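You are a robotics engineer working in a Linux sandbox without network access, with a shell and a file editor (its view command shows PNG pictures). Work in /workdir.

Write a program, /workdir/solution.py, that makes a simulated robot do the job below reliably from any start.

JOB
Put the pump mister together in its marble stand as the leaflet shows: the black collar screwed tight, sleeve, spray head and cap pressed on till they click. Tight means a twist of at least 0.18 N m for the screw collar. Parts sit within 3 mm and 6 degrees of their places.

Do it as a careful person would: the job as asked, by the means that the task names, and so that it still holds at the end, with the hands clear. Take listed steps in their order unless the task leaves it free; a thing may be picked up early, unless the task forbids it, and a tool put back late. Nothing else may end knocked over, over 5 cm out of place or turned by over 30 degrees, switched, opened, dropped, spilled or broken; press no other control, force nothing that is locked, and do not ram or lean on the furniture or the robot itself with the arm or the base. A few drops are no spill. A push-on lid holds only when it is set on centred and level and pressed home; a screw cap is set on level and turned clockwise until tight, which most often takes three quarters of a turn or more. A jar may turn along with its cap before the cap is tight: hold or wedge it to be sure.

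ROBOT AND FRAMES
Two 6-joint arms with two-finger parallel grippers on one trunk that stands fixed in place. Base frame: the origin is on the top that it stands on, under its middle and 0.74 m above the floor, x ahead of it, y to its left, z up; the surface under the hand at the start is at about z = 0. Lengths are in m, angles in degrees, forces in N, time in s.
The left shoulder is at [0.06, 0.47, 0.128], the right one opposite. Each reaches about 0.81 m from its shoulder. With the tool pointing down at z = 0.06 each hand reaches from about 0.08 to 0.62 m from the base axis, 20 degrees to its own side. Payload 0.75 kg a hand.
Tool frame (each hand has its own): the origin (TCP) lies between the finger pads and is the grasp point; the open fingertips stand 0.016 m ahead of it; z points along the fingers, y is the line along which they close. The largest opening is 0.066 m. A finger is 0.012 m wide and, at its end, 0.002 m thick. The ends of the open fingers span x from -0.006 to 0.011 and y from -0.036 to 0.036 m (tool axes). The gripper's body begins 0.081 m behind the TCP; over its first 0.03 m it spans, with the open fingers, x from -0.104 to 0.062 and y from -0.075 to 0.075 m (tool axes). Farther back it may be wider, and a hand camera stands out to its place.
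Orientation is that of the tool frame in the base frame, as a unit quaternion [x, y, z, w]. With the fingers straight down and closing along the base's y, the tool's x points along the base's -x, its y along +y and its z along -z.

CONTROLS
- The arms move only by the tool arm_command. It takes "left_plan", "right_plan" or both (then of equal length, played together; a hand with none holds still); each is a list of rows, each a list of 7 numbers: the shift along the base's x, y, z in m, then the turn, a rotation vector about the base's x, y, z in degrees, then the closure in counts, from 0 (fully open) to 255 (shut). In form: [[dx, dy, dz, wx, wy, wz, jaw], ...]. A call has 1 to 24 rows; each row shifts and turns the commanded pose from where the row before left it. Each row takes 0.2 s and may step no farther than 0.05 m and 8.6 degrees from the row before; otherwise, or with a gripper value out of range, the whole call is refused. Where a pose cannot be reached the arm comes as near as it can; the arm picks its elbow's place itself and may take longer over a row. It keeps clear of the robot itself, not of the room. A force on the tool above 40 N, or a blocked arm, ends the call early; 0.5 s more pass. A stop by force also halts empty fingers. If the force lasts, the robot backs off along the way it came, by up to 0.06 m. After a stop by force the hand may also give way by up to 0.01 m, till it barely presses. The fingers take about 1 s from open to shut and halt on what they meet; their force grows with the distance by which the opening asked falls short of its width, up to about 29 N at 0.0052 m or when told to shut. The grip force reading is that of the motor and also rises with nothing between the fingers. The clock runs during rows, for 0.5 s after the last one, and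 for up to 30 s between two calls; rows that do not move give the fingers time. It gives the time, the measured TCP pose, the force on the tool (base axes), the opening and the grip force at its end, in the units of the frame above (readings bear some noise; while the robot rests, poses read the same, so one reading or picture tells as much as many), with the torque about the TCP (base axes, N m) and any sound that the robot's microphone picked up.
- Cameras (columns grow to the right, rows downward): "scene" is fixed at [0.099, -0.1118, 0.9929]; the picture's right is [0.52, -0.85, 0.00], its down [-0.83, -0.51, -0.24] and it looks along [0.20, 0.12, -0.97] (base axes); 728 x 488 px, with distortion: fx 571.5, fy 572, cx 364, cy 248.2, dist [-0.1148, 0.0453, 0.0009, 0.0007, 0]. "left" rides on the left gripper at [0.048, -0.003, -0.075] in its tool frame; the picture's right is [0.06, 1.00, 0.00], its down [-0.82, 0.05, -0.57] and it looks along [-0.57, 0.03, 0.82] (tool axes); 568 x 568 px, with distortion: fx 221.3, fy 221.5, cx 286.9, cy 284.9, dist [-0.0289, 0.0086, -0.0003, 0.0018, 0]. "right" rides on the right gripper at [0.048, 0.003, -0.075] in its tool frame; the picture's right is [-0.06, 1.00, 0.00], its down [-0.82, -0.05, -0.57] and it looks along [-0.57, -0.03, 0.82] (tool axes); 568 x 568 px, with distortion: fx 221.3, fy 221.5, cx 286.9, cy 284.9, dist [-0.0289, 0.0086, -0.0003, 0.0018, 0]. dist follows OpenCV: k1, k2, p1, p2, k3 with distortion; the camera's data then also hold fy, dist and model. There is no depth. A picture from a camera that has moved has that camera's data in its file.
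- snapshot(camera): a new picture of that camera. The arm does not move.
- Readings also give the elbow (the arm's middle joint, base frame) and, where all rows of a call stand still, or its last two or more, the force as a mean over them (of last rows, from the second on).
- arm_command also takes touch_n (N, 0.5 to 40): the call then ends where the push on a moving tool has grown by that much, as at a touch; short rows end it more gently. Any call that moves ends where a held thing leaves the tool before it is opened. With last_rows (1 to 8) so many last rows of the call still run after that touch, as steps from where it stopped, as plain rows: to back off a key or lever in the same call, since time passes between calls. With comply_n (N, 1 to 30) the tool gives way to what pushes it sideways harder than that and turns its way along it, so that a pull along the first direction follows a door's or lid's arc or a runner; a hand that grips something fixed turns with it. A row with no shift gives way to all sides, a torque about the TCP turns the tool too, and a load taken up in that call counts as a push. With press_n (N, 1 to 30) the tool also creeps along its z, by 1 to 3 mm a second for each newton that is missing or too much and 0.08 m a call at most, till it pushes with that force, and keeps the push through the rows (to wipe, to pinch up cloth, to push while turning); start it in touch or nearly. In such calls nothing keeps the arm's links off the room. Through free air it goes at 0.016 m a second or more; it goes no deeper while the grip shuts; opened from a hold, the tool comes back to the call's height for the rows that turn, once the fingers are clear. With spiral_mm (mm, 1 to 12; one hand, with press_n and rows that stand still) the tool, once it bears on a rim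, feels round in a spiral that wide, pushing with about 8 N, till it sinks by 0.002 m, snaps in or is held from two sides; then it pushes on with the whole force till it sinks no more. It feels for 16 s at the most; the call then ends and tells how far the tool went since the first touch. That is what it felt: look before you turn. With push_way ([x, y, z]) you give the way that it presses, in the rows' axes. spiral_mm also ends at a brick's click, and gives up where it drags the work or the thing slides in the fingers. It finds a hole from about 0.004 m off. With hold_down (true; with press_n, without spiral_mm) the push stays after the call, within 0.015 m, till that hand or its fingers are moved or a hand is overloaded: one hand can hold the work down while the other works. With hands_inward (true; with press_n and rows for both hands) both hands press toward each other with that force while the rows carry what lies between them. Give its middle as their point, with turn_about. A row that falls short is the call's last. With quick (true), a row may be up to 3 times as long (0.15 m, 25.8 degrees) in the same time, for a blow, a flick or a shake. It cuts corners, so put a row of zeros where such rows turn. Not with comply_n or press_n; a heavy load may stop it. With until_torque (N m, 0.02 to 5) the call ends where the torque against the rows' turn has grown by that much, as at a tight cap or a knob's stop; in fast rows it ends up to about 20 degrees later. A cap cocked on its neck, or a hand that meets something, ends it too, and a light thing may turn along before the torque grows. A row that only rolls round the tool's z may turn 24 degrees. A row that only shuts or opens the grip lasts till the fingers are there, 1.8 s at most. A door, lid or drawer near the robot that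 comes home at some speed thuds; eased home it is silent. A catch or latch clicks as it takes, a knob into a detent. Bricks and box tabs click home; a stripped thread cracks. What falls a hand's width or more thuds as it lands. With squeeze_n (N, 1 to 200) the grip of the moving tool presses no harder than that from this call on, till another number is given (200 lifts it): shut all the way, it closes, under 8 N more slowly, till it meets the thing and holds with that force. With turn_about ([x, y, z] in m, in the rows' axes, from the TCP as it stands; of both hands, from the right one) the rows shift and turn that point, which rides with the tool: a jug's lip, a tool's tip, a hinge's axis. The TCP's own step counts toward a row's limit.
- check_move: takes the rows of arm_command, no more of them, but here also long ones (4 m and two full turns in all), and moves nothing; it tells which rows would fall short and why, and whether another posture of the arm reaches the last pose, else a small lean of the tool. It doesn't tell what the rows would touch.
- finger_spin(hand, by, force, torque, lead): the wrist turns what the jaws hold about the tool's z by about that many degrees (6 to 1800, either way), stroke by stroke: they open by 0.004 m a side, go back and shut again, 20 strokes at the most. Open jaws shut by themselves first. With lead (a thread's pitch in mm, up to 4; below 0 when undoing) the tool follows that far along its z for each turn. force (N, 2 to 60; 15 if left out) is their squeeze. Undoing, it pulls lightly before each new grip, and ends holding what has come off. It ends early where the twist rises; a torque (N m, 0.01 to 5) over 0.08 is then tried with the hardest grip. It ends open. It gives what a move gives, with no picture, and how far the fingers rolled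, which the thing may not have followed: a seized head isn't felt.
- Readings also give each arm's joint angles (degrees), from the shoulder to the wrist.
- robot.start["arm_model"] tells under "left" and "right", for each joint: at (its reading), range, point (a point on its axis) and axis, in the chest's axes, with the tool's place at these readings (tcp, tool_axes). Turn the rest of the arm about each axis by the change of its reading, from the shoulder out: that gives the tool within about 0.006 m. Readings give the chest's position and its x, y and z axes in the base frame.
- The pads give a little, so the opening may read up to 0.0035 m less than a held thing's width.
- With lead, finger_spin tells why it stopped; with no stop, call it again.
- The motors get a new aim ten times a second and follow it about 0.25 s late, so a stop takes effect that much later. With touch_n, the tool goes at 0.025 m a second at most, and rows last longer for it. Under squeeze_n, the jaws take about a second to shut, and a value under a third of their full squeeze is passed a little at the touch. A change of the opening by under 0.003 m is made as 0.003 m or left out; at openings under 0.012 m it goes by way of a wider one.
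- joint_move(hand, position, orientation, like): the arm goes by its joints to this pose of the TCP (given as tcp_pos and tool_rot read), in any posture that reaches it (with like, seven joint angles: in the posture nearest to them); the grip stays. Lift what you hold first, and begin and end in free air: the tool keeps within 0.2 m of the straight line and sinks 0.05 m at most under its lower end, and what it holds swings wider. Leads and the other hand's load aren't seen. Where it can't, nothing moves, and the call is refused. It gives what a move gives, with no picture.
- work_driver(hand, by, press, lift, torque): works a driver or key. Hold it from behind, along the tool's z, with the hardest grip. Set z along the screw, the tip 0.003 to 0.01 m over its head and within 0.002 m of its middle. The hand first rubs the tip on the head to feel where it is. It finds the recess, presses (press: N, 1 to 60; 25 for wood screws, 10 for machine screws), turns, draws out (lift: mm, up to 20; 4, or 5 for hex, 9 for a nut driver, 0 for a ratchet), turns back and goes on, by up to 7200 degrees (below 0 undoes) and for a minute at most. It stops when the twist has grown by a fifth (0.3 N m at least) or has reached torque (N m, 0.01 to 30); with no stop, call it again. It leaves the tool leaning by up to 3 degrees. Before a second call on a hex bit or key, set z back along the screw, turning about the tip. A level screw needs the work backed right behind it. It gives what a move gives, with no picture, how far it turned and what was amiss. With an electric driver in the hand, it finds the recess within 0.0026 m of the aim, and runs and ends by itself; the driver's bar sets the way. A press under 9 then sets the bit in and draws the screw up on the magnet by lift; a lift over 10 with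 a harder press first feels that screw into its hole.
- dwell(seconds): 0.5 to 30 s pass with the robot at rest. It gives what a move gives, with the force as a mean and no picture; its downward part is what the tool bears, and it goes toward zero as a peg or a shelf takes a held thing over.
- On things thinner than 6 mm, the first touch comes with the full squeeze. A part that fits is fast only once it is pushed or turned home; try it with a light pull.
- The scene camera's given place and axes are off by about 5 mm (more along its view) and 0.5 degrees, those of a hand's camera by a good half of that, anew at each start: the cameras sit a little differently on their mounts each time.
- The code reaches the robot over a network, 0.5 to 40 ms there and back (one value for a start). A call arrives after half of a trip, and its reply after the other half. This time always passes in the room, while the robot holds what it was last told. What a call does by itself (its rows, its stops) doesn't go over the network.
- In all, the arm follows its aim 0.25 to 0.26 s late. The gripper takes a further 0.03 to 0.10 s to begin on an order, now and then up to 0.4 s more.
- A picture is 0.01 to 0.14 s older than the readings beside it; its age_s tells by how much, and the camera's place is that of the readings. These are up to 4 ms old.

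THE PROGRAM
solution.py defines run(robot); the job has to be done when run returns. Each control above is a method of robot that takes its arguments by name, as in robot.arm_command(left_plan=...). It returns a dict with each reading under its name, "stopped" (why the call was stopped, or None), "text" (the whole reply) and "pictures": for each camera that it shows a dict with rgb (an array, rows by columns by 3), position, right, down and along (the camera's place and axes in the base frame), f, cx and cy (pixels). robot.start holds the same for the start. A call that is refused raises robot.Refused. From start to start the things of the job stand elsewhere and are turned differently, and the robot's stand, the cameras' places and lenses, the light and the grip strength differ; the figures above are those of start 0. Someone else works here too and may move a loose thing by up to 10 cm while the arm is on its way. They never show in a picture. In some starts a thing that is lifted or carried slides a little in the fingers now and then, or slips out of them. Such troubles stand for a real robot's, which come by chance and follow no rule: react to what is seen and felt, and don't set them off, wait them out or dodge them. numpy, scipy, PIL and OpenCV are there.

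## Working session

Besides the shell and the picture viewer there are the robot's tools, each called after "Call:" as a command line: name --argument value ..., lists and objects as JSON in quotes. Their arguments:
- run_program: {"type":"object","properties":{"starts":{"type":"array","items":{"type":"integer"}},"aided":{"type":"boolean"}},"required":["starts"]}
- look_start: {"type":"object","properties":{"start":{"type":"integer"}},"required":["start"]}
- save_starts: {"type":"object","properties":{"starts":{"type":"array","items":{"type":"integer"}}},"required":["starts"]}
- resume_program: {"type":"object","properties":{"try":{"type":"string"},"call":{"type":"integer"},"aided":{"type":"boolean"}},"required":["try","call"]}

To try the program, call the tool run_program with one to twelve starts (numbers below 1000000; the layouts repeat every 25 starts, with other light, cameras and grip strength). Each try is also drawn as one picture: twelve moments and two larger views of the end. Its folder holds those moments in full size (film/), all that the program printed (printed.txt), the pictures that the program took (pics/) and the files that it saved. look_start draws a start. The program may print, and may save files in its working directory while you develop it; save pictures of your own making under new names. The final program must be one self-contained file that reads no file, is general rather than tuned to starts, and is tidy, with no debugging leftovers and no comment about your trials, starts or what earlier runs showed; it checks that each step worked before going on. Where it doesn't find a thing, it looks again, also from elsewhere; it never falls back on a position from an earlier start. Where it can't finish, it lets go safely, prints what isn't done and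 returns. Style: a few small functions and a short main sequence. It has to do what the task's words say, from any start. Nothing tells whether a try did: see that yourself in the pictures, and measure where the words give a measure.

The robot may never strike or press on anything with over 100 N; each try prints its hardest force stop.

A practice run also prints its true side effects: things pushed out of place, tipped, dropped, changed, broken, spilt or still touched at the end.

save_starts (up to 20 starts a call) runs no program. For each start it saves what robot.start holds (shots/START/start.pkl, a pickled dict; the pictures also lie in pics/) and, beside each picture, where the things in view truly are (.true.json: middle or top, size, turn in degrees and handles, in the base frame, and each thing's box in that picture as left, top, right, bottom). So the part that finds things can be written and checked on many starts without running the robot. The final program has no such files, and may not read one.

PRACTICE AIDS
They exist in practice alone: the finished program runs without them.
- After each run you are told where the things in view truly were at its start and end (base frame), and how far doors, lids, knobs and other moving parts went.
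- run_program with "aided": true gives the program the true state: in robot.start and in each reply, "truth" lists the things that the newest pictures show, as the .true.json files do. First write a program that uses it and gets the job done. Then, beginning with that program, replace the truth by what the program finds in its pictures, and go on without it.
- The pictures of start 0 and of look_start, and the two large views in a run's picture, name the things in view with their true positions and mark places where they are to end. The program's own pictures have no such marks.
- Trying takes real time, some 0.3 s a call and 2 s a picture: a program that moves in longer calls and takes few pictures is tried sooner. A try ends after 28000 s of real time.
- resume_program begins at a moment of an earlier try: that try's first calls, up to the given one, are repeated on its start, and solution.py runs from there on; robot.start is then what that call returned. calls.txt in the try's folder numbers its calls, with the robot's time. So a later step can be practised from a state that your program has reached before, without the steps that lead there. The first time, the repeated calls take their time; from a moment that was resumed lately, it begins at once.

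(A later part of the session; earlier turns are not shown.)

```bash
cd /workdir; cat src/d_cell.py src/e_shape.py
```

```text
# ---------------------------------------------------------------- the work cell

BOARD_SIZE = np.array([0.289, 0.459, 0.012])
STAND_SIZE = np.array([0.12, 0.12, 0.036])
POCKET_SIZE = np.array([0.045, 0.045, 0.036])
# Outline of a finger's tip in the tool frame, with y counted from the pad outward.
FINGERTIP = np.array([[15.2, 17.1, -18.5], [8.5, 0.2, 16.9],
                      [-1.6, 0.0, 16.3], [-21.3, 5.5, -36.9]]) * MM
FINGER_ROOT = np.array([[16.1, 35.9, -30.4], [25, 6.9, -45], [13, 52, -42],
                        [21.5, 6.3, -60.8], [-20, 8.2, -71], [-5, 36, -71]]) * MM
ARM_DOUBT = np.r_[np.array([1.5, 1, 1, 4, 2, 4]) * DEG, [5 * MM] * 3, [0.6 * DEG] * 3,
                  [3 * MM] * 3, [0.3 * DEG] * 3]
SCENE_DOUBT = np.r_[[6 * MM] * 3, [0.6 * DEG] * 3]
PLACE_DOUBT = np.array([20 * MM, 20 * MM, 4 * DEG])
PLANAR = [0, 1, 5]


def rim_of_box(size, count, corner):
    """Points on the top edges of a box that stands on the origin, with outward normals."""
    outward = np.repeat([X, Y, -X, -Y], count, 0)
    along = np.cross(Z, outward)
    spread = np.tile(np.linspace(-1, 1, count), 4)[:, None]
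    return outward * size / 2 + along * (size / 2 - corner) * spread + Z * size, outward, along


def finger_edges(gap):
    """Points on the outline of both fingertips, with outward normals and directions."""
    points, outward, along = [], [], []
    for side in (-1, 1):
        corners = (FINGERTIP + Y * gap / 2) * (1, side, 1)
        for k, share, out in ((0, np.linspace(0, 0.85, 10), X), (1, np.linspace(0.2, 0.8, 4), -side * Y),
                              (2, np.linspace(0.06, 1, 14), -side * Y)):
            way = corners[k + 1] - corners[k]
            points += list(corners[k] + share[:, None] * way)
            outward += [out] * len(share)
            along += [unit(way)] * len(share)
    return np.array(points), np.array(outward), np.array(along)


class Cell:
    """The robot, the board and the stand, all calibrated against each other."""

    def __init__(self, robot):
        self.robot = robot
        self.arms = self.left, self.right = Arm(robot, "left"), Arm(robot, "right")
        self.error = np.zeros(48)           # both arms, scene camera, board, stand
        self.left.error, self.right.error = self.error[:18], self.error[18:36]
        self.doubt = np.r_[ARM_DOUBT, ARM_DOUBT, SCENE_DOUBT, PLACE_DOUBT, PLACE_DOUBT]
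        self.guess = {}                     # first estimates of the board's and stand's poses
        self.things = []                    # the stand, the pump's holder and the parts

    def other(self, arm):
        return self.right if arm is self.left else self.left

    def obstacles(self, skip=None):
        return [thing for thing in self.things if thing is not skip and thing.pose is not None]

    def fixture(self, name):
        """Pose of the middle of the underside of the board or the stand."""
        twist = np.zeros(6)
        twist[PLANAR] = self.error[42:45] if name == "board" else self.error[45:48]
        return self.guess[name] @ nudge(twist)

    def look(self, arm=None):
        """A new view from a hand's camera, or from the scene camera."""
        name = arm.side if arm else "scene"
        view = View(self.robot.snapshot(camera=name)["pictures"][name], arm, self.arms)
        self.aim(view)
        self.cover(view)
        if self.guess:
            self.balance(view)
        return view

    def aim(self, view):
        """Give a view its true camera pose; returns that pose's slope along the errors."""
        slope, arm = np.zeros((6, 48)), view.arm
        if not arm:
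            view.place(view.given @ nudge(self.error[36:42]))
            slope[:, 36:42] = adjoint(view.camera)
            return slope
        nominal, twists = arm.chain(view.hands[arm][0] + arm.error[:6])
        view.tool = arm.base() @ nominal
        view.place(view.tool @ arm.mount @ nudge(arm.error[12:]))
        first = 0 if arm is self.left else 18
        slope[:, first:first + 18] = np.c_[twists, adjoint(shift(arm.shoulder)), adjoint(view.camera)]
        return slope

    def cover(self, view):
        """Mark the pixels of a view that show a finger or the camera's own gripper."""
        mask = np.zeros_like(view.hidden)
        mask[int(0.83 * len(mask)):] = bool(view.arm)
        for arm, (q, gap) in view.hands.items():
            for side in (-1, 1):
                corners = (np.r_[FINGERTIP, FINGER_ROOT] + Y * gap / 2) * (1, side, 1)
                pixels = view.project(carry(arm.tool(q), corners)).round().astype(np.int32)
                pixels = pixels[pixels[:, 0] != -1000]
                if len(pixels):
                    cv2.fillConvexPoly(mask, cv2.convexHull(pixels), 1)
        view.hidden = cv2.dilate(mask, np.ones((5, 5)))

    def balance(self, view):
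        """Take a view's white balance and exposure from the bare board."""
        spots = (np.mgrid[-9:10, -9:10, 20:21].T.reshape(-1, 3) / 20) * BOARD_SIZE
        pixels = view.project(carry(self.fixture("board"), spots[norm(spots, axis=1) > 0.1]))
        seen = view.sees(pixels)
        if seen.sum() > 12:
            view.grey = np.median(sample(view.rgb, pixels[None])[0, seen], 0)

    def frame(self, name, view):
        return view.tool if name == "fingers" else self.fixture(name)

    def sight(self, view, name, reach):
        """Find the edges of the board, the stand or the fingers near where they should be."""
        frame = self.frame(name, view)
        if name == "fingers":
            model, image, least = finger_edges(view.hands[view.arm][1]), view.light, 4
        elif name == "board":
            model, image, least = rim_of_box(BOARD_SIZE, 50, 15 * MM), view.warmth, 0.03
        else:
            model, image, least = rim_of_box(STAND_SIZE, 20, 12 * MM), view.light, 2.5
        points, outward, along = carry(frame, model[0]), *(m @ frame[:3, :3].T for m in model[1:])
        pixels, normals = view.across(points, outward, along)
        offset, strength = peaks(*profiles(image, pixels, normals, reach)[:2])
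        found = pixels + normals * offset[:, None]
        good = (view.inside if name == "fingers" else view.sees)(found) & (strength > least)
        if name == "stand":
            good &= ((view.eye - points) * outward).sum(1) < -2 * MM
        view.sightings.append((name, model[0][good], found[good], normals[good]))

    def equations(self, view):
        """Slopes along the errors, and misses in pixels, of all that a view has sighted."""
        slope = self.aim(view)
        for name, local, found, normals in view.sightings:
            frame, motion = self.frame(name, view), -slope
            if name == "fingers":
                motion[:, np.arange(48) % 18 < 12] = 0
            else:
                first = 42 if name == "board" else 45
                motion[:, first:first + 3] = adjoint(frame)[:, PLANAR]
            points = carry(frame, local)
            yield (view.leverage(points, normals) @ motion,
                   ((found - view.project(points)) * normals).sum(1))

    def calibrate(self, views, reaches, names=("board", "stand", "fingers")):
        """Fit all errors to the views, searching for their edges ever more closely."""
        for reach in reaches:
            for view in views:
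                self.aim(view)
                self.cover(view)
                view.sightings = []
                for name in names:
                    if name != "fingers" or view.arm:
                        self.sight(view, name, reach)
            design, miss = map(np.concatenate, zip(*(
                pair for view in views for pair in self.equations(view))))
            self.error += robust_step(design, miss, np.diag(self.doubt ** -2), self.error, reach)[0]
        for view in views:
            self.aim(view)
            self.balance(view)


def from_above(views, grid, feature):
    """A picture feature averaged over the views at these points; zero where none sees them."""
    total, count = np.zeros((2,) + grid.shape[:-1])
    for view in views:
        pixels = view.project(grid)
        seen = view.sees(pixels)
        values = sample(feature(view), pixels)
        low, high = np.percentile(values[seen], (3, 60)) if seen.any() else (0, 1)
        total += seen * (np.clip((values - low) / (high - low + 1e-6), 0, 1) - 0.5)
        count += seen
    return total / np.maximum(count, 1)


def search_rectangle(views, size, middle, span, yaws, feature):
    """Rough pose of a rectangle inside which a picture feature is lower than around it."""
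    steps = np.arange(-125, 126) * 4 * MM
    offsets = steps[:, None, None] * X + steps[:, None] * Y
    image, best = from_above(views, middle + Z * size + offsets, feature), (-np.inf,)
    for yaw in yaws:
        local = offsets @ turn(Z, yaw)[:3, :3]
        outside = (np.abs(local) - size / 2)[..., :2].max(-1)
        outer, inner = np.abs(outside - 0.01) < 0.01, np.abs(outside + 0.03) < 0.03
        score = cv2.filter2D(image, -1, outer / outer.sum() - inner / inner.sum())
        score[(np.abs(local) > span)[..., :2].any(-1)] = -np.inf
        spot = np.unravel_index(score.argmax(), score.shape)
        if score[spot] > best[0]:
            best = score[spot], shift(middle + offsets[spot]) @ turn(Z, yaw)
    return best[1]


# Viewpoints of the right hand (x, y, z, lean and roll in degrees); the left's mirror them.
SURVEY = ((0.20, -0.30, 0.22, 0, 0), (0.36, -0.27, 0.20, 0, -50), (0.43, -0.14, 0.21, 12, -110),
          (0.34, -0.10, 0.19, 0, -30), (0.32, -0.02, 0.19, 35, 0), (0.33, -0.08, 0.20, 0, 65),
          (0.22, -0.03, 0.21, 10, 110), (0.17, -0.13, 0.21, 0, 25))
PARKED = (0.17, -0.33, 0.23, 0, 0)


def viewpoint(arm, x, y, z, lean, roll):
    side = 1 if arm.side == "right" else -1
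    position = np.array([x, y * side, z])
    return leaning(position, heading(position - arm.shoulder), lean * DEG, roll * side * DEG)


def survey(cell):
    """Look at the board from many sides and calibrate both arms; returns the views."""
    views = []
    cell.left.move(viewpoint(cell.left, *PARKED), settle=0)
    for arm in (cell.right, cell.left):
        for spot in SURVEY:
            arm.move(viewpoint(arm, *spot))
            views.append(cell.look(arm))
        arm.move(viewpoint(arm, *PARKED), settle=0)
    views.append(cell.look())
    board = search_rectangle(views, BOARD_SIZE, 0.35 * X, 0.2, np.arange(-90, 90, 3) * DEG,
                             lambda view: view.warmth)
    cell.guess["board"] = board
    cell.calibrate(views, (30, 30, 20, 12, 8, 4), ("board", "fingers"))
    stand = cell.fixture("board") @ shift(Z * BOARD_SIZE)
    for size, span in ((STAND_SIZE, (BOARD_SIZE - STAND_SIZE) / 2), (POCKET_SIZE, 0.04)):
        stand = search_rectangle(views, size, stand[:3, 3], span, [heading(stand[:3, 0])],
                                 lambda view: view.light)
    cell.guess["stand"] = stand
    cell.calibrate(views, (8, 4, 3, 3))
    return views


# ---------------------------------------------------------------- shapes and their edges

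def section(height, width, corner=None, count=48):
    """Points round a circle, or round a square with rounded corners, and their normals."""
    outward = turn(Z, (np.arange(count) + 0.5) * 2 * np.pi / count)[:, :3, 0]
    corner = width if corner is None else corner
    points = (width - corner) * np.clip(2.2 * outward, -1, 1) + corner * outward + height * Z
    return points, outward


class Shape:
    """A solid of stacked sections, each given as height, half width and corner radius in mm."""

    def __init__(self, outline, holes=()):
        self.outline = np.array([(*row, row[1])[:3] for row in outline]) * MM
        self.height, self.radius = np.ptp(self.outline[:, 0]), self.outline[:, 1].max()
        self.square = bool((self.outline[:, 1] > self.outline[:, 2]).any())
        self.middle = Z * self.outline[[0, -1], 0].mean()
        rings = [section(*row) for row in self.outline] + [section(*np.array(row) * MM) for row in holes]
        self.points, self.outward = map(np.concatenate, zip(*rings))
        self.along = np.concatenate([unit(np.roll(p, -1, 0) - np.roll(p, 1, 0)) for p, _ in rings])
        self.hole = np.arange(len(self.points)) >= 48 * len(outline)
        walls = [section(*row) for low, high in zip(self.outline, self.outline[1:])
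                 if abs(high[1] - low[1]) < (high[0] - low[0]) / 4
                 for row in np.linspace(low, high, int((high[0] - low[0]) / (1.5 * MM)))[1:-1]]
        self.walls = np.array(walls).swapaxes(0, 1)

    def distance(self, points):
        """Roughly how far points in the shape's own frame lie outside it."""
        heights, z = self.outline[:, 0], points[..., 2]
        width, corner = (np.interp(z, heights, self.outline[:, k]) for k in (1, 2))
        beyond = np.maximum(np.abs(points[..., :2]) - (width - corner)[..., None], 0)
        return np.maximum(norm(beyond, axis=-1) - corner, np.maximum(heights[0] - z, z - heights[-1]))

    def crosses(self, starts, rays):
        """Which rays, in the shape's own frame, pass through it ahead of their start."""
        size = norm([self.height / 2, 1.42 * self.radius])
        closest = ((self.middle - starts) * rays).sum(1)
        lengths = np.maximum(closest[:, None] + np.linspace(-size, size, 40), 1.5 * MM)
        return (self.distance(starts[:, None] + lengths[..., None] * rays[:, None]) < -0.15 * MM).any(1)

    def edges(self, eye):
        """Rims and sides seen from a point: places, normals, directions, and which are outline."""
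        points, outward = self.walls
        rays = points - eye
        bearing = np.arctan2(np.cross(-eye, rays)[..., 2], rays[..., :2] @ -eye[:2])
        pick = np.tile(np.arange(len(points)), 2), np.r_[bearing.argmin(1), bearing.argmax(1)]
        points, outward = np.r_[self.points, points[pick]], np.r_[self.outward, outward[pick]]
        along = np.r_[self.along, np.tile(Z, (len(pick[0]), 1))]
        hole = np.r_[self.hole, np.zeros(len(pick[0]), bool)]
        rays = unit(eye - points)
        seen = ~self.crosses(points, rays)
        outline = ~self.crosses(points + 0.8 * MM * outward - 0.1 * rays, rays) & ~hole
        return points[seen], outward[seen], along[seen], outline[seen], hole[seen]
```

```bash
cd /workdir; cat src/f_parts.py
```

```text
# ---------------------------------------------------------------- the parts

def ramp(value, low, high):
    return np.clip((value - low) / (high - low), 0, 1)


def teal(red, yellow, light):
    return ramp(0.55 * yellow - red, 0.05, 0.2)


def orange(red, yellow, light):
    return ramp(red, 0.3, 0.45) * ramp(yellow, 0.2, 0.35)


def gold(red, yellow, light):
    return ramp(yellow - 1.5 * red, 0.03, 0.12) * ramp(yellow, 0.25, 0.35)


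def pink(red, yellow, light):
    return ramp(red - yellow, 0.12, 0.28) * ramp(yellow, 0.3, 0.2)


def black(red, yellow, light):
    return ramp(light, -0.35, -0.65) * ramp(np.hypot(red, yellow), 0.35, 0.2)


def white(red, yellow, light):
    return ramp(light, 0.1, 0.26) * ramp(np.hypot(red, yellow), 0.2, 0.1)


@dataclass(eq=False)
class Part:
    name: str
    shape: Shape
    colour: object = None
    grip: float = 0             # height on the part at which the pads hold it, mm
    bite: float = 0             # how far the fingertips reach past that point, mm
    seat: float = 0             # height of its foot over the stand's foot when in place, mm
    entry: float = 0            # how far it slides into or over the work, mm
    pose: np.ndarray = None     # of the middle of its foot; None while it is not known

    @property
    def centre(self):
        return carry(self.pose, self.shape.middle)

    @property
    def width(self):
        return 2 * np.interp(self.grip * MM, *self.shape.outline.T[:2])


def make_parts():
    """The mister's parts in the leaflet's order."""
    return [
        Part("bottle", Shape([(0, 21.8, 4.5), (70, 21.8, 4.5), (75, 10.9), (87, 10.9)], [(87, 8.4)]),
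             teal, grip=54, bite=12, seat=13, entry=23),
        Part("neck bush", Shape([(0, 6.5), (9, 7.5), (9, 11.3), (16, 11.3)], [(14.8, 5)]),
             orange, grip=13, bite=3.5, seat=92, entry=8),
        Part("pump", Shape([(0, 2), (60, 2), (60, 4.5), (81.5, 4.5), (81.5, 10), (88.5, 10),
                            (88.5, 2.7), (104, 2.7)]),
             white, grip=85.5, bite=3, seat=27, entry=81),
        Part("collar", Shape([(0, 14.3), (30, 14.3)], [(0, 12), (30, 4.1)]),
             black, grip=19, bite=9, seat=88, entry=43),
        Part("sleeve", Shape([(0, 19.9), (4, 19.9), (4, 16.2), (36, 16.2)], [(0, 15), (36, 8.75)]),
             gold, grip=24, bite=10, seat=86, entry=45),
        Part("spray head", Shape([(0, 7.2), (16, 7.2)], [(0.4, 3.3)]),
             pink, grip=11, bite=3.5, seat=122, entry=9),
        Part("cap", Shape([(0, 20), (56.6, 20)], [(0, 17)]),
             white, grip=40, bite=12, seat=91, entry=47),
    ]


STAND = Shape([(0, 60, 8), (36, 60, 8)], [(35.5, 23, 1)])
# The holder and what it leaves to be seen of the pump, both measured from the pump's foot.
HOLDER = Shape([(-6, 15, 2), (80, 15, 2)])
PUMP_TOP = Shape([(81.5, 10), (88.5, 10), (88.5, 2.7), (104, 2.7)])


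# ---------------------------------------------------------------- measuring by edges

# How far a fit may shift (mm) and turn (degrees) a thing along and about the base axes.
ANYWHERE = np.array([8, 8, 8, 10, 10, 10])
RESTING = np.array([4, 4, 0.2, 0.2, 0.2, 5])
IN_HAND = np.array([2, 2, 2, 3, 3, 3])
SHIFTED = np.array([1, 1, 1, 0.01, 0.01, 0.01])


def match_edges(cell, part, view, reach):
    """Slopes along a twist, misses in pixels, weights and success of a part's visible edges."""
    local, outward, along, outline, hole = part.shape.edges(carry(inv(part.pose), view.eye))
    points, rotation = carry(part.pose, local), part.pose[:3, :3]
    pixels, normals = view.across(points, outward @ rotation.T, along @ rotation.T)
    seen = view.sees(pixels) & ~blocked(cell, points, view.eye, part) & (outline | (reach < 5))
    if not seen.any():
        return np.zeros((0, 6)), *np.zeros((3, 0))
    offsets, slope, inner, outer = profiles(view.rgb, pixels[seen], normals[seen], reach)
    own, beyond = part.colour(*view.tint(inner)), part.colour(*view.tint(outer))
    favour = np.where(outline[seen, None], own * (1 - 0.7 * beyond), np.maximum(own, beyond))
    favour = np.where(hole[seen, None], beyond * (slope.sum(-1) > 0), favour)
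    miss, worth = peaks(offsets, norm(slope, axis=-1) / view.grey.mean(), favour + 0.12)
    weight = np.minimum(0.12 / norm(points[seen] - view.eye, axis=1) * part.shape.radius / 0.015, 1)
    return view.leverage(points[seen], normals[seen]), miss, weight, ramp(worth, 0.004, 0.02)


def blocked(cell, points, eye, part=None):
    """Which points lie behind some other thing as seen from the eye."""
    result = np.zeros(len(points), bool)
    for other in cell.obstacles(part):
        frame = inv(other.pose)
        starts = carry(frame, points)
        result |= other.shape.crosses(starts, unit(carry(frame, eye) - starts))
    return result


def fit(cell, parts, views, reaches, doubt=ANYWHERE):
    """Move parts as one till their edges match the views.

    Returns the share of the edges that were found, and the evidence for this pose.
    """
    pivot, firsts = shift(parts[-1].centre), [part.pose for part in parts]
    prior, twist = np.diag((doubt * np.repeat([MM, DEG], 3)) ** -2), np.zeros(6)
    for reach in reaches:
        design, miss, weight, clear = map(np.concatenate, zip(*(
            match_edges(cell, part, view, reach) for part in parts for view in views)))
        design = design @ adjoint(shift(parts[-1].centre))
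        step, _ = robust_step(design, miss, prior, twist, reach, weight * clear)
        twist += step
        for part, first in zip(parts, firsts):
            part.pose = pivot @ nudge(twist) @ inv(pivot) @ first
    found = weight @ (clear * ramp(np.abs(miss - design @ step), 1.3, 0.7))
    return found / (weight.sum() + 3), found - 0.5 * weight.sum()


# ---------------------------------------------------------------- finding

def blobs(cell, part, views, count=4):
    """Places at which the views agree on a patch of the part's colour and size."""
    grid = np.mgrid[0.02:0.6:0.005, -0.5:0.42:0.005, 0.008:0.125:0.011].transpose(3, 1, 2, 0)
    total, seeing = np.zeros((2,) + grid.shape[:-1])
    for view in views:
        pixels = view.project(grid)
        own = part.colour(*view.tint(view.rgb)).astype(np.float32)
        seen = view.sees(pixels)
        total += seen * sample(own, pixels.reshape(-1, *pixels.shape[2:])).reshape(seen.shape)
        seeing += seen
    vote, size = total / (seeing + 0.5), part.shape.radius / 0.005
    score = (gaussian_filter(vote, (0, size / 3, size / 3))
             - gaussian_filter(vote, (0, 1.5 * size, 1.5 * size)))
    behind = carry(inv(cell.fixture("board")), grid)[..., 0] > BOARD_SIZE[0] / 2 + 5 * MM
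    barred = behind | (clearance(cell, grid, part) < 3 * MM)
    vote[barred] = score[barred] = 0
    span = 0.6 * max(part.shape.height, 2 * part.shape.radius)
    for _ in range(count):
        best = np.unravel_index(score.argmax(), score.shape)
        if score[best] < 0.1:
            break
        spot, mass = grid[best], np.maximum(vote - 0.7 * vote[best], 0)
        for _ in range(3):
            near = norm(grid - spot, axis=-1) < span
            spot = np.average(grid[near], 0, mass[near] + 1e-9)
        yield spot
        score[norm((grid - grid[best])[..., :2], axis=-1) < span + 0.02] = 0


def rest_poses(cell, part, spot):
    """The ways in which a part may stand or lie at a spot."""
    shape, floor = part.shape, floor_under(cell, spot)
    standing = shift([*spot[:2], floor + shape.height / 2])
    lying = shift([*spot[:2], floor + shape.radius])
    if shape is PUMP_TOP:
        return [shift(spot - Z * height * MM) for height in (84, 90)]
    poses = [standing @ turn(Z, yaw) @ turn(X, flip) @ shift(-shape.middle)
             for yaw in np.arange(4 if shape.square else 1) * np.pi / 8 for flip in (0, np.pi)]
    middle = Z * 80 * MM if part.name == "pump" else shape.middle
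    return poses + [lying @ turn(Z, yaw) @ turn(Y, np.pi / 2) @ shift(-middle)
                    for yaw in np.arange(12) * np.pi / 6]


def floor_under(cell, spot):
    """Height of the table, the board or the stand under a point."""
    floor = 0
    for name, size in (("board", BOARD_SIZE), ("stand", STAND_SIZE)):
        if (np.abs(carry(inv(cell.fixture(name)), spot)[:2]) < size[:2] / 2).all():
            floor += size[2]
    return floor


def nearest_views(cell, part, views, spot, count):
    """The views that show a spot best."""
    probes = spot + part.shape.radius * np.r_[np.eye(3), -np.eye(3)[:2], [0 * Z]]
    def worth(view):
        clear = view.sees(view.project(probes)) & ~blocked(cell, probes, view.eye, part)
        return clear.mean() ** 2 / norm(view.eye - spot)
    return sorted(views, key=worth)[-count:]


def choose_pose(cell, part, views, poses):
    """Fit each of these poses; returns share, evidence and pose of the most convincing."""
    for reaches in ((10, 6, 3), (5, 3, 2, 2)):
        trials = [(0, -np.inf, None)]
        for part.pose in poses:
            share, evidence = fit(cell, [part], views, reaches)
            if clearance(cell, carry(part.pose, part.shape.points), part).min() > -6 * MM:
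                trials.append((share, evidence, part.pose))
        trials.sort(key=lambda trial: -trial[1])
        poses = [trial[2] for trial in trials[:-1][:3]]
    part.pose = trials[0][2]
    return trials[0]


def search(cell, part, views):
    """Look for a part in these views; its pose stays None if it isn't there."""
    best = 0.5, 0, None
    for spot in blobs(cell, part, views):
        near = nearest_views(cell, part, views, spot, 4)
        best = max(best, choose_pose(cell, part, near, rest_poses(cell, part, spot)),
                   key=lambda trial: trial[0])
        if best[0] > 0.7:
            break
    part.pose = None if best[2] is None else settled(cell, part, best[2])
    return best


def settled(cell, part, at):
    """A measured pose, set exactly upright or level on its support if it nearly is."""
    shape, centre = part.shape, carry(at, part.shape.middle)
    tilt, azimuth = np.arccos(np.clip(at[2, 2], -1, 1)), heading(at[:3, 2])
    spin = heading((turn(Y, -tilt) @ turn(Z, -azimuth) @ at)[:3, 0]) if shape.square else 0
    quarters, floor = round(tilt / (np.pi / 2)), floor_under(cell, centre)
    resting = floor + (shape.radius if quarters == 1 else shape.height / 2)
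    if abs(tilt - quarters * np.pi / 2) < (4 if quarters == 1 else 10) * DEG:
        tilt = quarters * np.pi / 2
        if abs(centre[2] - resting) < 3 * MM:
            centre[2] = resting
    return shift(centre) @ turn(Z, azimuth) @ turn(Y, tilt) @ turn(Z, spin) @ shift(-shape.middle)
```

```bash
cd /workdir; cat src/g_plan.py src/h_work.py; cat exp.py solution.py harness.py common.py build.py
```

```text
# ---------------------------------------------------------------- keeping clear

def clearance(cell, points, skip=None):
    """Roughly how far points are from the table, the leaflet, the trunk and all things."""
    x, y, z = np.moveaxis(carry(inv(cell.fixture("board")), points), -1, 0)
    board = np.maximum.reduce([np.abs(x) - BOARD_SIZE[0] / 2, np.abs(y) - BOARD_SIZE[1] / 2,
                               z - BOARD_SIZE[2]])
    leaflet = 0.8 * (BOARD_SIZE[0] / 2 + 0.015 - x) + 0.57 * z
    trunk = norm(points[..., :2], axis=-1) - 0.058
    return np.minimum.reduce([z, board, leaflet, trunk] + [
        thing.shape.distance(carry(inv(thing.pose), points)) for thing in cell.obstacles(skip)])


def gripper_points(gap):
    """Points on a gripper in its tool frame, and how much room each would like."""
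    points = []
    for z in (16.5, 10, 2, -8, -18, -28, -38, -50, -65):
        low, high, inner, outer = (np.interp(-z, (-16.5, 18.5, 36, 65), column) for column in
                                   ((-2.5, -14.5, -21, -21), (9, 15, 20, 25), (0, 3, 5, 7), (2, 17, 38, 36)))
        points += [(x, side * (y + gap / MM / 2), z) for x in np.linspace(low, high, 3)
                   for y in (inner, outer) for side in (-1, 1)]
    points += [(x, y, -81) for x in np.linspace(-104, 62, 12) for y in np.linspace(-75, 75, 11)]
    points += [(x, y, -111) for x in (-104, 62) for y in np.linspace(-75, 75, 11)]
    points += [(x, y, -68) for x in (45, 60) for y in (-15, 0, 15)]
    points = np.r_[np.array(points) * MM, *(section(z, 0.045, count=10)[0] for z in (-0.14, -0.17, -0.2))]
    return points, np.interp(points[:, 2], (-0.06, 0.01), (15 * MM, 3 * MM))


def room(cell, arm, tools, gap, skip=None, cargo=None):
    """How much of the room that it would like a gripper has at these poses; 0 is a touch."""
    points, wanted = gripper_points(gap)
    if cargo is not None:
        points, wanted = np.r_[points, cargo], np.r_[wanted, np.full(len(cargo), 5 * MM)]
    points, other = carry(tools, points), cell.other(arm)
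    apart = KDTree(carry(other.tool(), gripper_points(other.gap)[0])).query(
        points, distance_upper_bound=0.1)[0] - 20 * MM
    return (np.minimum(clearance(cell, points, skip), apart) / wanted).min(-1)


def raised(tools, height):
    return shift(Z * height) @ tools


def aloft(arm, tool, height):
    """The tool brought up to a height, leaning outward as far as the arm's reach demands."""
    position = np.r_[tool[:2, 3], max(tool[2, 3], height)]
    axis = unit(np.cross(position - arm.shoulder, Z))
    tools = shift(position) @ turn(axis, np.arange(0, 50, 5) * DEG) @ pose(tool[:3, :3])
    return tools[np.argmax(np.minimum(arm.slack(tools), 0))]


def travel(cell, arm, goal):
    """Move from free air to free air, as high over the things as is needed."""
    cargo = carry(arm.hold, arm.load.shape.points[::4]) if arm.load else None
    best = -np.inf, None
    for height in (0, *np.arange(0.1, 0.32, 0.03)):
        corners = [arm.q, *(arm.joints(aloft(arm, tool, height)) for tool in (arm.tool(), goal)),
                   arm.joints(goal)]
        path = np.array([arm.tool(q) for a, b in zip(corners, corners[1:]) for q in
                         np.linspace(a, b, int(np.abs(b - a)[:5].max() / (5 * DEG) + 1.9))[1:]] or [goal])
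        free = room(cell, arm, path, arm.gap, arm.load, cargo)
        best = max(best, (free.min(), path), key=lambda trial: trial[0])
        if best[0] > min(1.5, 0.8 * free[0], 0.8 * free[-1]):
            break
    arm.move(*best[1])


def park(cell, arm):
    travel(cell, arm, viewpoint(arm, *PARKED))


def vantage(cell, arm, point, worth):
    """The best clear tool pose from which a hand's camera sees a point; worth rates the rays."""
    random, count = np.random.default_rng(0), 1500
    azimuth, tilt, roll, right, down, distance = random.uniform(
        (-1, -0.2, -0.9, -0.4, -0.7, 0.12), (1, 1.05, 0.9, 0.4, -0.25, 0.26), (count, 6)).T
    tools = leaning(0 * Z, heading(point - arm.shoulder) + azimuth, tilt, roll)
    cameras = tools @ arm.mount
    rays = (cameras[:, :3, :3] @ unit(np.c_[right, down, np.ones(count)])[..., None])[..., 0]
    rays *= distance[:, None]
    tools[:, :3, 3] = point - rays - cameras[:, :3, 3]
    order = np.argsort(-worth(rays))
    order = order[arm.slack(tools[order]) > 3 * DEG][:300]
    for k in order[room(cell, arm, tools[order], MAX_GAP) > 1.5]:
        if not blocked(cell, point[None] - 0.03 * unit(rays[k]), point - rays[k]).any():
            return tools[k]
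    raise Trouble(f"the {arm.side} hand has no clear view of {point.round(3)}")


# ---------------------------------------------------------------- choosing grasps

PITCHES = np.array([0, 10, 20, 30, 37, 45, 53, 60, 75, 90, 105, 120, 127, 135, 143, 150, 180])
PITCHES = np.r_[PITCHES, -PITCHES[1:-1]] * DEG


def hold_at(part, pitch):
    """The part's pose in the tool frame, with the tool at this angle to its axis."""
    height = part.grip * MM if abs(pitch) < np.pi / 2 else min(part.grip * MM, part.shape.middle[2] + 0.01)
    pad = np.array([2.5 * np.sin(abs(pitch)) ** 0.5 if pitch else 1.5, 0, 16.5 - part.bite]) * MM
    return shift(pad) @ turn(Y, pitch - np.pi) @ shift(-Z * height)


def best_tool(cell, arm, part, at, hold, headroom=0.05):
    """Cost and pose of the best tool pose that holds the part so when it is at this pose."""
    count = 4 if part.shape.square else 36
    tools = at @ turn(Z, np.arange(count) * 2 * np.pi / count) @ inv(hold)
    tools = tools[(tools[:, 2, 2] < -0.45) & (np.abs(tools[:, 2, 1]) < 0.32)]
    slack = np.minimum(arm.slack(tools), arm.slack(raised(tools, headroom))) if len(tools) else np.zeros(0)
    tools, slack = tools[slack > 2 * DEG], slack[slack > 2 * DEG]
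    if not len(tools):
        return np.inf, None
    free = room(cell, arm, tools, part.width + 12 * MM, part)
    twist = np.abs(arm.joints(tools)[:, [3, 5]]) @ (0.3, 0.1)
    cost = (2 * ramp(free, 1.2, 0) ** 2 + ramp(slack, 15 * DEG, 0) ** 2 + twist
            + 1.5 * (1 + tools[:, 2, 2]) + 3 * np.abs(tools[:, 2, 1]))
    cost[free < 0.15] = np.inf
    return cost.min(), tools[cost.argmin()]


def grasp_costs(cell, part, at, final=False):
    """The cost of each arm and pitch for the part at this pose."""
    costs = np.full((2, len(PITCHES)), np.inf)
    for k, arm in enumerate(cell.arms):
        for n, pitch in enumerate(PITCHES):
            if not final or part.name != "collar" or pitch == 0:
                headroom = part.entry * MM + 0.015 if final or part.name == "pump" else 0.05
                costs[k, n] = best_tool(cell, arm, part, at, hold_at(part, pitch), headroom)[0]
    return costs


def stopovers(cell, part):
    """Free places on the board where the part can be put down to be taken up anew."""
    spots = np.mgrid[-0.115:0.1:0.02, -0.2:0.2:0.02, 0:1].T.reshape(-1, 3) + Z * BOARD_SIZE
    spots = carry(cell.fixture("board"), spots)
    free = np.min([thing.shape.distance(carry(inv(thing.pose), spots + Z * 5 * MM))
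                   for thing in cell.obstacles(part)], 0)
    spots = spots[free > part.shape.radius + 0.03]
    poses = []
    for arms in (cell.arms, cell.arms[1:]):
        reach = np.max([np.abs(norm(spots - arm.shoulder, axis=1) - 0.4) for arm in arms], 0)
        spot = spots[reach.argmin()]
        poses += [shift(spot) @ turn(Z, yaw) for yaw in np.arange(3 if part.shape.square else 1) * np.pi / 6]
        poses += [shift(spot + Z * part.shape.radius) @ turn(Z, yaw) @ turn(Y, np.pi / 2)
                  @ shift(-part.shape.middle) for yaw in np.arange(8) * np.pi / 4]
    return poses


def plan_transfer(cell, part, goal):
    """The first leg of the best way to the goal: arm, hold and where the leg ends."""
    poses = [part.pose, goal]
    costs = [grasp_costs(cell, part, part.pose), grasp_costs(cell, part, goal, True)]
    if (costs[0] + costs[1]).min() > 4 and part.name != "pump":
        poses += stopovers(cell, part)
        costs += [grasp_costs(cell, part, at) for at in poses[2:]]
    costs = np.array(costs).reshape(len(poses), -1)
    legs = (costs[:, None] + costs).min(-1) + 2
    remaining = np.where(np.arange(len(poses)) == 1, 0, np.inf)
    for _ in range(3):
        remaining = np.minimum(remaining, (legs + remaining).min(1))
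    target = 1 + (legs[0] + remaining)[1:].argmin()
    if np.isinf(legs[0, target] + remaining[target]):
        raise Trouble(f"neither hand can take up the {part.name} where it is")
    arm, pitch = divmod((costs[0] + costs[target]).argmin(), len(PITCHES))
    return cell.arms[arm], hold_at(part, PITCHES[pitch]), poses[target]


# ---------------------------------------------------------------- handling

def take(cell, arm, part, hold):
    """Pick a part up; a last look from just above it shows whether it is still there."""
    headroom = part.entry * MM + 0.012 if part.name == "pump" else 0.05
    grasp = inv(part.pose) @ best_tool(cell, arm, part, part.pose, hold, headroom)[1]
    arm.jaw = jaw_for(part.width + 16 * MM)
    travel(cell, arm, raised(part.pose @ grasp, 0.05))
    if fit(cell, [part], [cell.look(arm)], (6, 4, 2, 2), RESTING)[0] < 0.45:
        raise Trouble(f"the {part.name} is no longer where it was")
    tool = part.pose @ grasp
    arm.move(raised(tool, 0.03), raised(tool, 0.012), pace=0.02)
    arm.move(tool, pace=0.004)
    arm.trim(tool, within=0.5 * MM, height=0.8 * MM)
    arm.grip(0)
    if abs(arm.gap - part.width + 1.5 * MM) > 4 * MM:
        raise Trouble(f"the fingers did not close on the {part.name}")
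    hold = inv(arm.tool()) @ part.pose
    arm.load, arm.hold = part, shift(-Y * carry(hold, Z * part.grip * MM)) @ hold
    arm.move(*(raised(arm.tool(), h) for h in np.linspace(0, headroom, 6)[1:]), pace=0.012)


def watch(cell, arm, point):
    """Bring the other hand's camera to where it sees a point from the side."""
    observer, own = cell.other(arm), unit(point - (arm.tool() @ arm.mount)[:3, 3])
    def worth(rays):
        return norm(np.cross(unit(rays), own), axis=1) ** 2 - 3 * norm(rays, axis=1) + 0.5 * unit(rays)[:, 2]
    observer.jaw = 0
    travel(cell, observer, vantage(cell, observer, point, worth))


def anchor(cell, view, things):
    """Shift a view's camera so that these things, which are in place, match their edges."""
    poses = [thing.pose for thing in things]
    share, _ = fit(cell, things, [view], (4, 3, 2, 2), SHIFTED)
    view.place(poses[0] @ inv(things[0].pose) @ view.camera)
    for thing, known in zip(things, poses):
        thing.pose = known
    return share
from common import *
def rep(cell,arm,tag='',goal=None):
    r=arm.reply; extra={k:v for k,v in r.items() if not k.startswith(('left','right','chest')) and k not in('text','truth','pictures','clock','stopped')}
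    d=''
    if goal is not None and arm.load:
        e=difference(arm.load.pose,goal); ax=arm.load.pose[:2,2]/DEG; d=f'part-goal {e[:3]/MM} lean {ax}'
    print(len(cell.robot.log)-1+getattr(cell,'off',0),tag,d,'F',arm.force,'gap',round(arm.gap*1000,1),r['stopped'] or '',extra or '')
def save(cell,tag):
    n=len(cell.robot.log)-1+getattr(cell,'off',0); keep=[(a,a.reply) for a in cell.arms]
    for a in cell.arms: a.reply={k:v for k,v in a.reply.items() if k!='pictures'}
    cell.at=n; pickle.dump(cell,open(f'ck_{tag}.pkl','wb')); print('checkpoint',tag,'call',n)
def restore(robot,path):
    cell=pickle.load(open(path,'rb')); cell.robot=robot; cell.off=cell.at
    cell.left.error, cell.right.error = cell.error[:18], cell.error[18:36]
    for a in cell.arms: a.robot=robot
    new={p.name:p for p in make_parts()}
    for t in cell.things:
        if t.name in new:
            for k,v in vars(new[t.name]).items():
                if k!='pose': setattr(t,k,v)
    return cell,[t for t in cell.things if t.name in new]
def begin(robot):
    cell=Cell(robot); views=survey(cell)[:16]; parts=make_parts()
    cell.things=[Part('stand',STAND,black,pose=cell.fixture('stand'))]+parts
    top=Part('pump',PUMP_TOP,white); search(cell,top,views); parts[2].pose=shift(top.pose[:3,3])
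    cell.things.append(Part('holder',HOLDER,pose=parts[2].pose))
    for p in parts:
        if p.name!='pump': search(cell,p,views)
    return cell,parts
def measure(cell,arm,part,below,tag):
    views=[cell.look(arm),cell.look(cell.other(arm))]; before=part.pose
    sh=[]
    for v in views:
        e=v.eye.copy(); s=anchor(cell,v,below); sh.append((round(s,2),(v.eye-e)/MM))
    s,_=fit(cell,[part],views,(6,4,3,2,2),IN_HAND); arm.hold=inv(arm.tool())@part.pose
    d=difference(part.pose,before); print('   measured',round(s,2),d[:3]/MM,d[3:]/DEG,'anchor',sh)
    ims=[]
    for v in views:
        c=part.pose[:3,3]+Z*min(part.shape.height/2,.01); u=np.round(v.project(c)); h=int(221*max(.04,part.shape.radius*2.6)/norm(c-v.eye))
        im=overlay(part.shape,part.pose,v,500,c,h)
        for t in below: dots(im,t.shape,t.pose,v,u,h,500)
        ims+=[im]
    ims+=[cv2.resize(v.rgb.astype(np.uint8),(500,500)) for v in views]
    vis.sheet(ims,f'm_{tag}.png',2)
    return views
def hover(cell,part,below):
    goal=cell.fixture('stand')@shift(Z*part.seat*MM)
    arm,hold,at=plan_transfer(cell,part,goal); print(part.name,arm.side,at is goal)
    take(cell,arm,part,hold); rep(cell,arm,'taken')
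    tool=best_tool(cell,arm,part,goal,arm.hold,part.entry*MM+.015)[1]; goal=tool@arm.hold
    travel(cell,arm,raised(tool,part.entry*MM+.02)); arm.move(raised(tool,part.entry*MM+.01),pace=.005); rep(cell,arm,'hover',goal)
    watch(cell,arm,goal[:3,3]+Z*(part.entry*MM+.005))
    for k in range(2):
        measure(cell,arm,part,below,f'{part.name[-4:]}{k}'); rep(cell,arm,'measured',goal)
        tool=goal@inv(arm.hold); arm.move(raised(tool,part.entry*MM+.006-.003*k),pace=.005); rep(cell,arm,'moved',goal)
        arm.trim(raised(tool,part.entry*MM+.006-.003*k),arm.hold[:3,3]); rep(cell,arm,'trimmed',goal)
    return arm,goal
import sys; sys.path.insert(0,'/workdir')
from exp import *
def main(robot):
    cell,parts=restore(robot,'/workdir/runs/010_start5/ck_survey.pkl')
    part=parts[0]
    arm,goal=hover(cell,part,cell.things[:1]); save(cell,'hover')
    tool=goal@inv(arm.hold)
    for h in np.arange(part.entry,-9,-3):
        arm.play(arm.rows(arm.lead(arm.joints(raised(tool,h*MM)),arm.joints(raised(tool,(h+3)*MM))),.003)+arm.rest()); rep(cell,arm,f'h={h}',goal)
    save(cell,'down')
    arm.load=None; arm.grip(part.width+.014); rep(cell,arm,'open')
    arm.move(raised(arm.tool(),.06)); part.pose=goal
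    vs=[cell.look(a) for a in cell.arms]; print(fit(cell,[part],vs,(6,4,2,2)),difference(part.pose,goal)/MM,robot.truth[NAMES['bottle']])
    part.pose=goal; save(cell,'bottle')
def run(robot): harness.wrap(robot,main)
import sys,pickle,time,traceback,io,contextlib
sys.path.insert(0,'/workdir')
import numpy as np
class Proxy:
    def __init__(s,robot):
        s._r=robot; s.start=robot.start; s.Refused=robot.Refused; s.log=[('start',{},robot.start)]; s.truth={}; s._t(robot.start)
    def _t(s,r):
        for t in r.get('truth') or []: s.truth[t['name']]=t
    def __getattr__(s,name):
        if name.startswith('__'): raise AttributeError(name)
        f=getattr(s._r,name)
        def call(**kw):
            try: r=f(**kw)
            except s.Refused as e:
                s.log.append((name,kw,{'refused':str(e)})); raise
            s.log.append((name,kw,r)); s._t(r)
            return r
        return call
    def __reduce__(s): return (type(None),())
class Done(BaseException): pass
class Replay:
    class Refused(Exception): pass
    def __init__(s,run,stop=None):
        s.all=pickle.load(open(run+'/log.pkl','rb')); s.start=s.all[0][2]; s.i=0; s.stop=stop; s.truth={}; s.log=s.all[:1]
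    def __getattr__(s,name):
        if name.startswith('__'): raise AttributeError(name)
        def call(**kw):
            s.i+=1
            if s.i>=len(s.all) or (s.stop and s.i>s.stop): raise Done('end of log')
            n,k,r=s.all[s.i]; s.log.append(s.all[s.i])
            if n!=name: raise Done(f'diverged at {s.i}: {n} vs {name}')
            if 'refused' in r: raise s.Refused(r['refused'])
            for t in r.get('truth') or []: s.truth[t['name']]=t
            return r
        return call
    def __reduce__(s): return (type(None),())
def wrap(robot,fn):
    p=Proxy(robot); out=open('dev.txt','w',buffering=1); t=time.time()
    try:
        with contextlib.redirect_stdout(out):
            try: fn(p)
            except Exception: traceback.print_exc(file=out)
            print('calls',len(p.log),'real',round(time.time()-t))
    finally:
        pickle.dump(p.log,open('log.pkl','wb'))
import build,pickle,numpy as np,time,cv2,harness,vis,os,sys,glob
S=build.load(); globals().update({k:v for k,v in S.__dict__.items() if not k.startswith('__')})
np.set_printoptions(precision=2,suppress=True,linewidth=170)
NAMES={'bottle':"square mister bottle",'bush':"neck bush",'pump':"spray pump",'collar':"screw collar",'sleeve':"gold sleeve",'head':"spray head",'cap':"tall mister cap",'stand':"marble mister stand"}
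def overlay(sh,T,V,size=300,c=None,h=None):
    c=carry(T,sh.middle) if c is None else c
    u=V.project(c); h=h or int(max(15,221*max(sh.height,2*sh.radius)*.85/np.linalg.norm(c-V.eye)))
    u=np.round(u); im=cv2.resize(cv2.getRectSubPix(V.rgb,(2*h+1,2*h+1),tuple(u)),(size,size),interpolation=cv2.INTER_CUBIC)
    im=(255*np.clip(im/np.percentile(im,99.5),0,1)**.7).astype(np.uint8)
    dots(im,sh,T,V,u,h,size)
    return im
def dots(im,sh,T,V,u,h,size):
    p,o,t,ol,ho=sh.edges(carry(inv(T),V.eye)); px=(V.project(carry(T,p))-u+h+.5)*size/(2*h+1)-.5
    for q,a,b in zip(px,ol,ho): cv2.circle(im,tuple(int(round(x)) for x in q),1,(0,255,0) if a else (0,255,255) if b else (255,0,0),-1)
SURVEYS=sorted(glob.glob('/workdir/runs/00[79]_start*'))
import glob
def source():
    return ''.join(open(f).read() for f in sorted(glob.glob('/workdir/src/*.py')))
def load(name='sol'):
    import types,sys
    open('/workdir/built.py','w').write(source())
    m=types.ModuleType(name); sys.modules[name]=m
    exec(compile(source(),'/workdir/built.py','exec'),m.__dict__)
    return m
```

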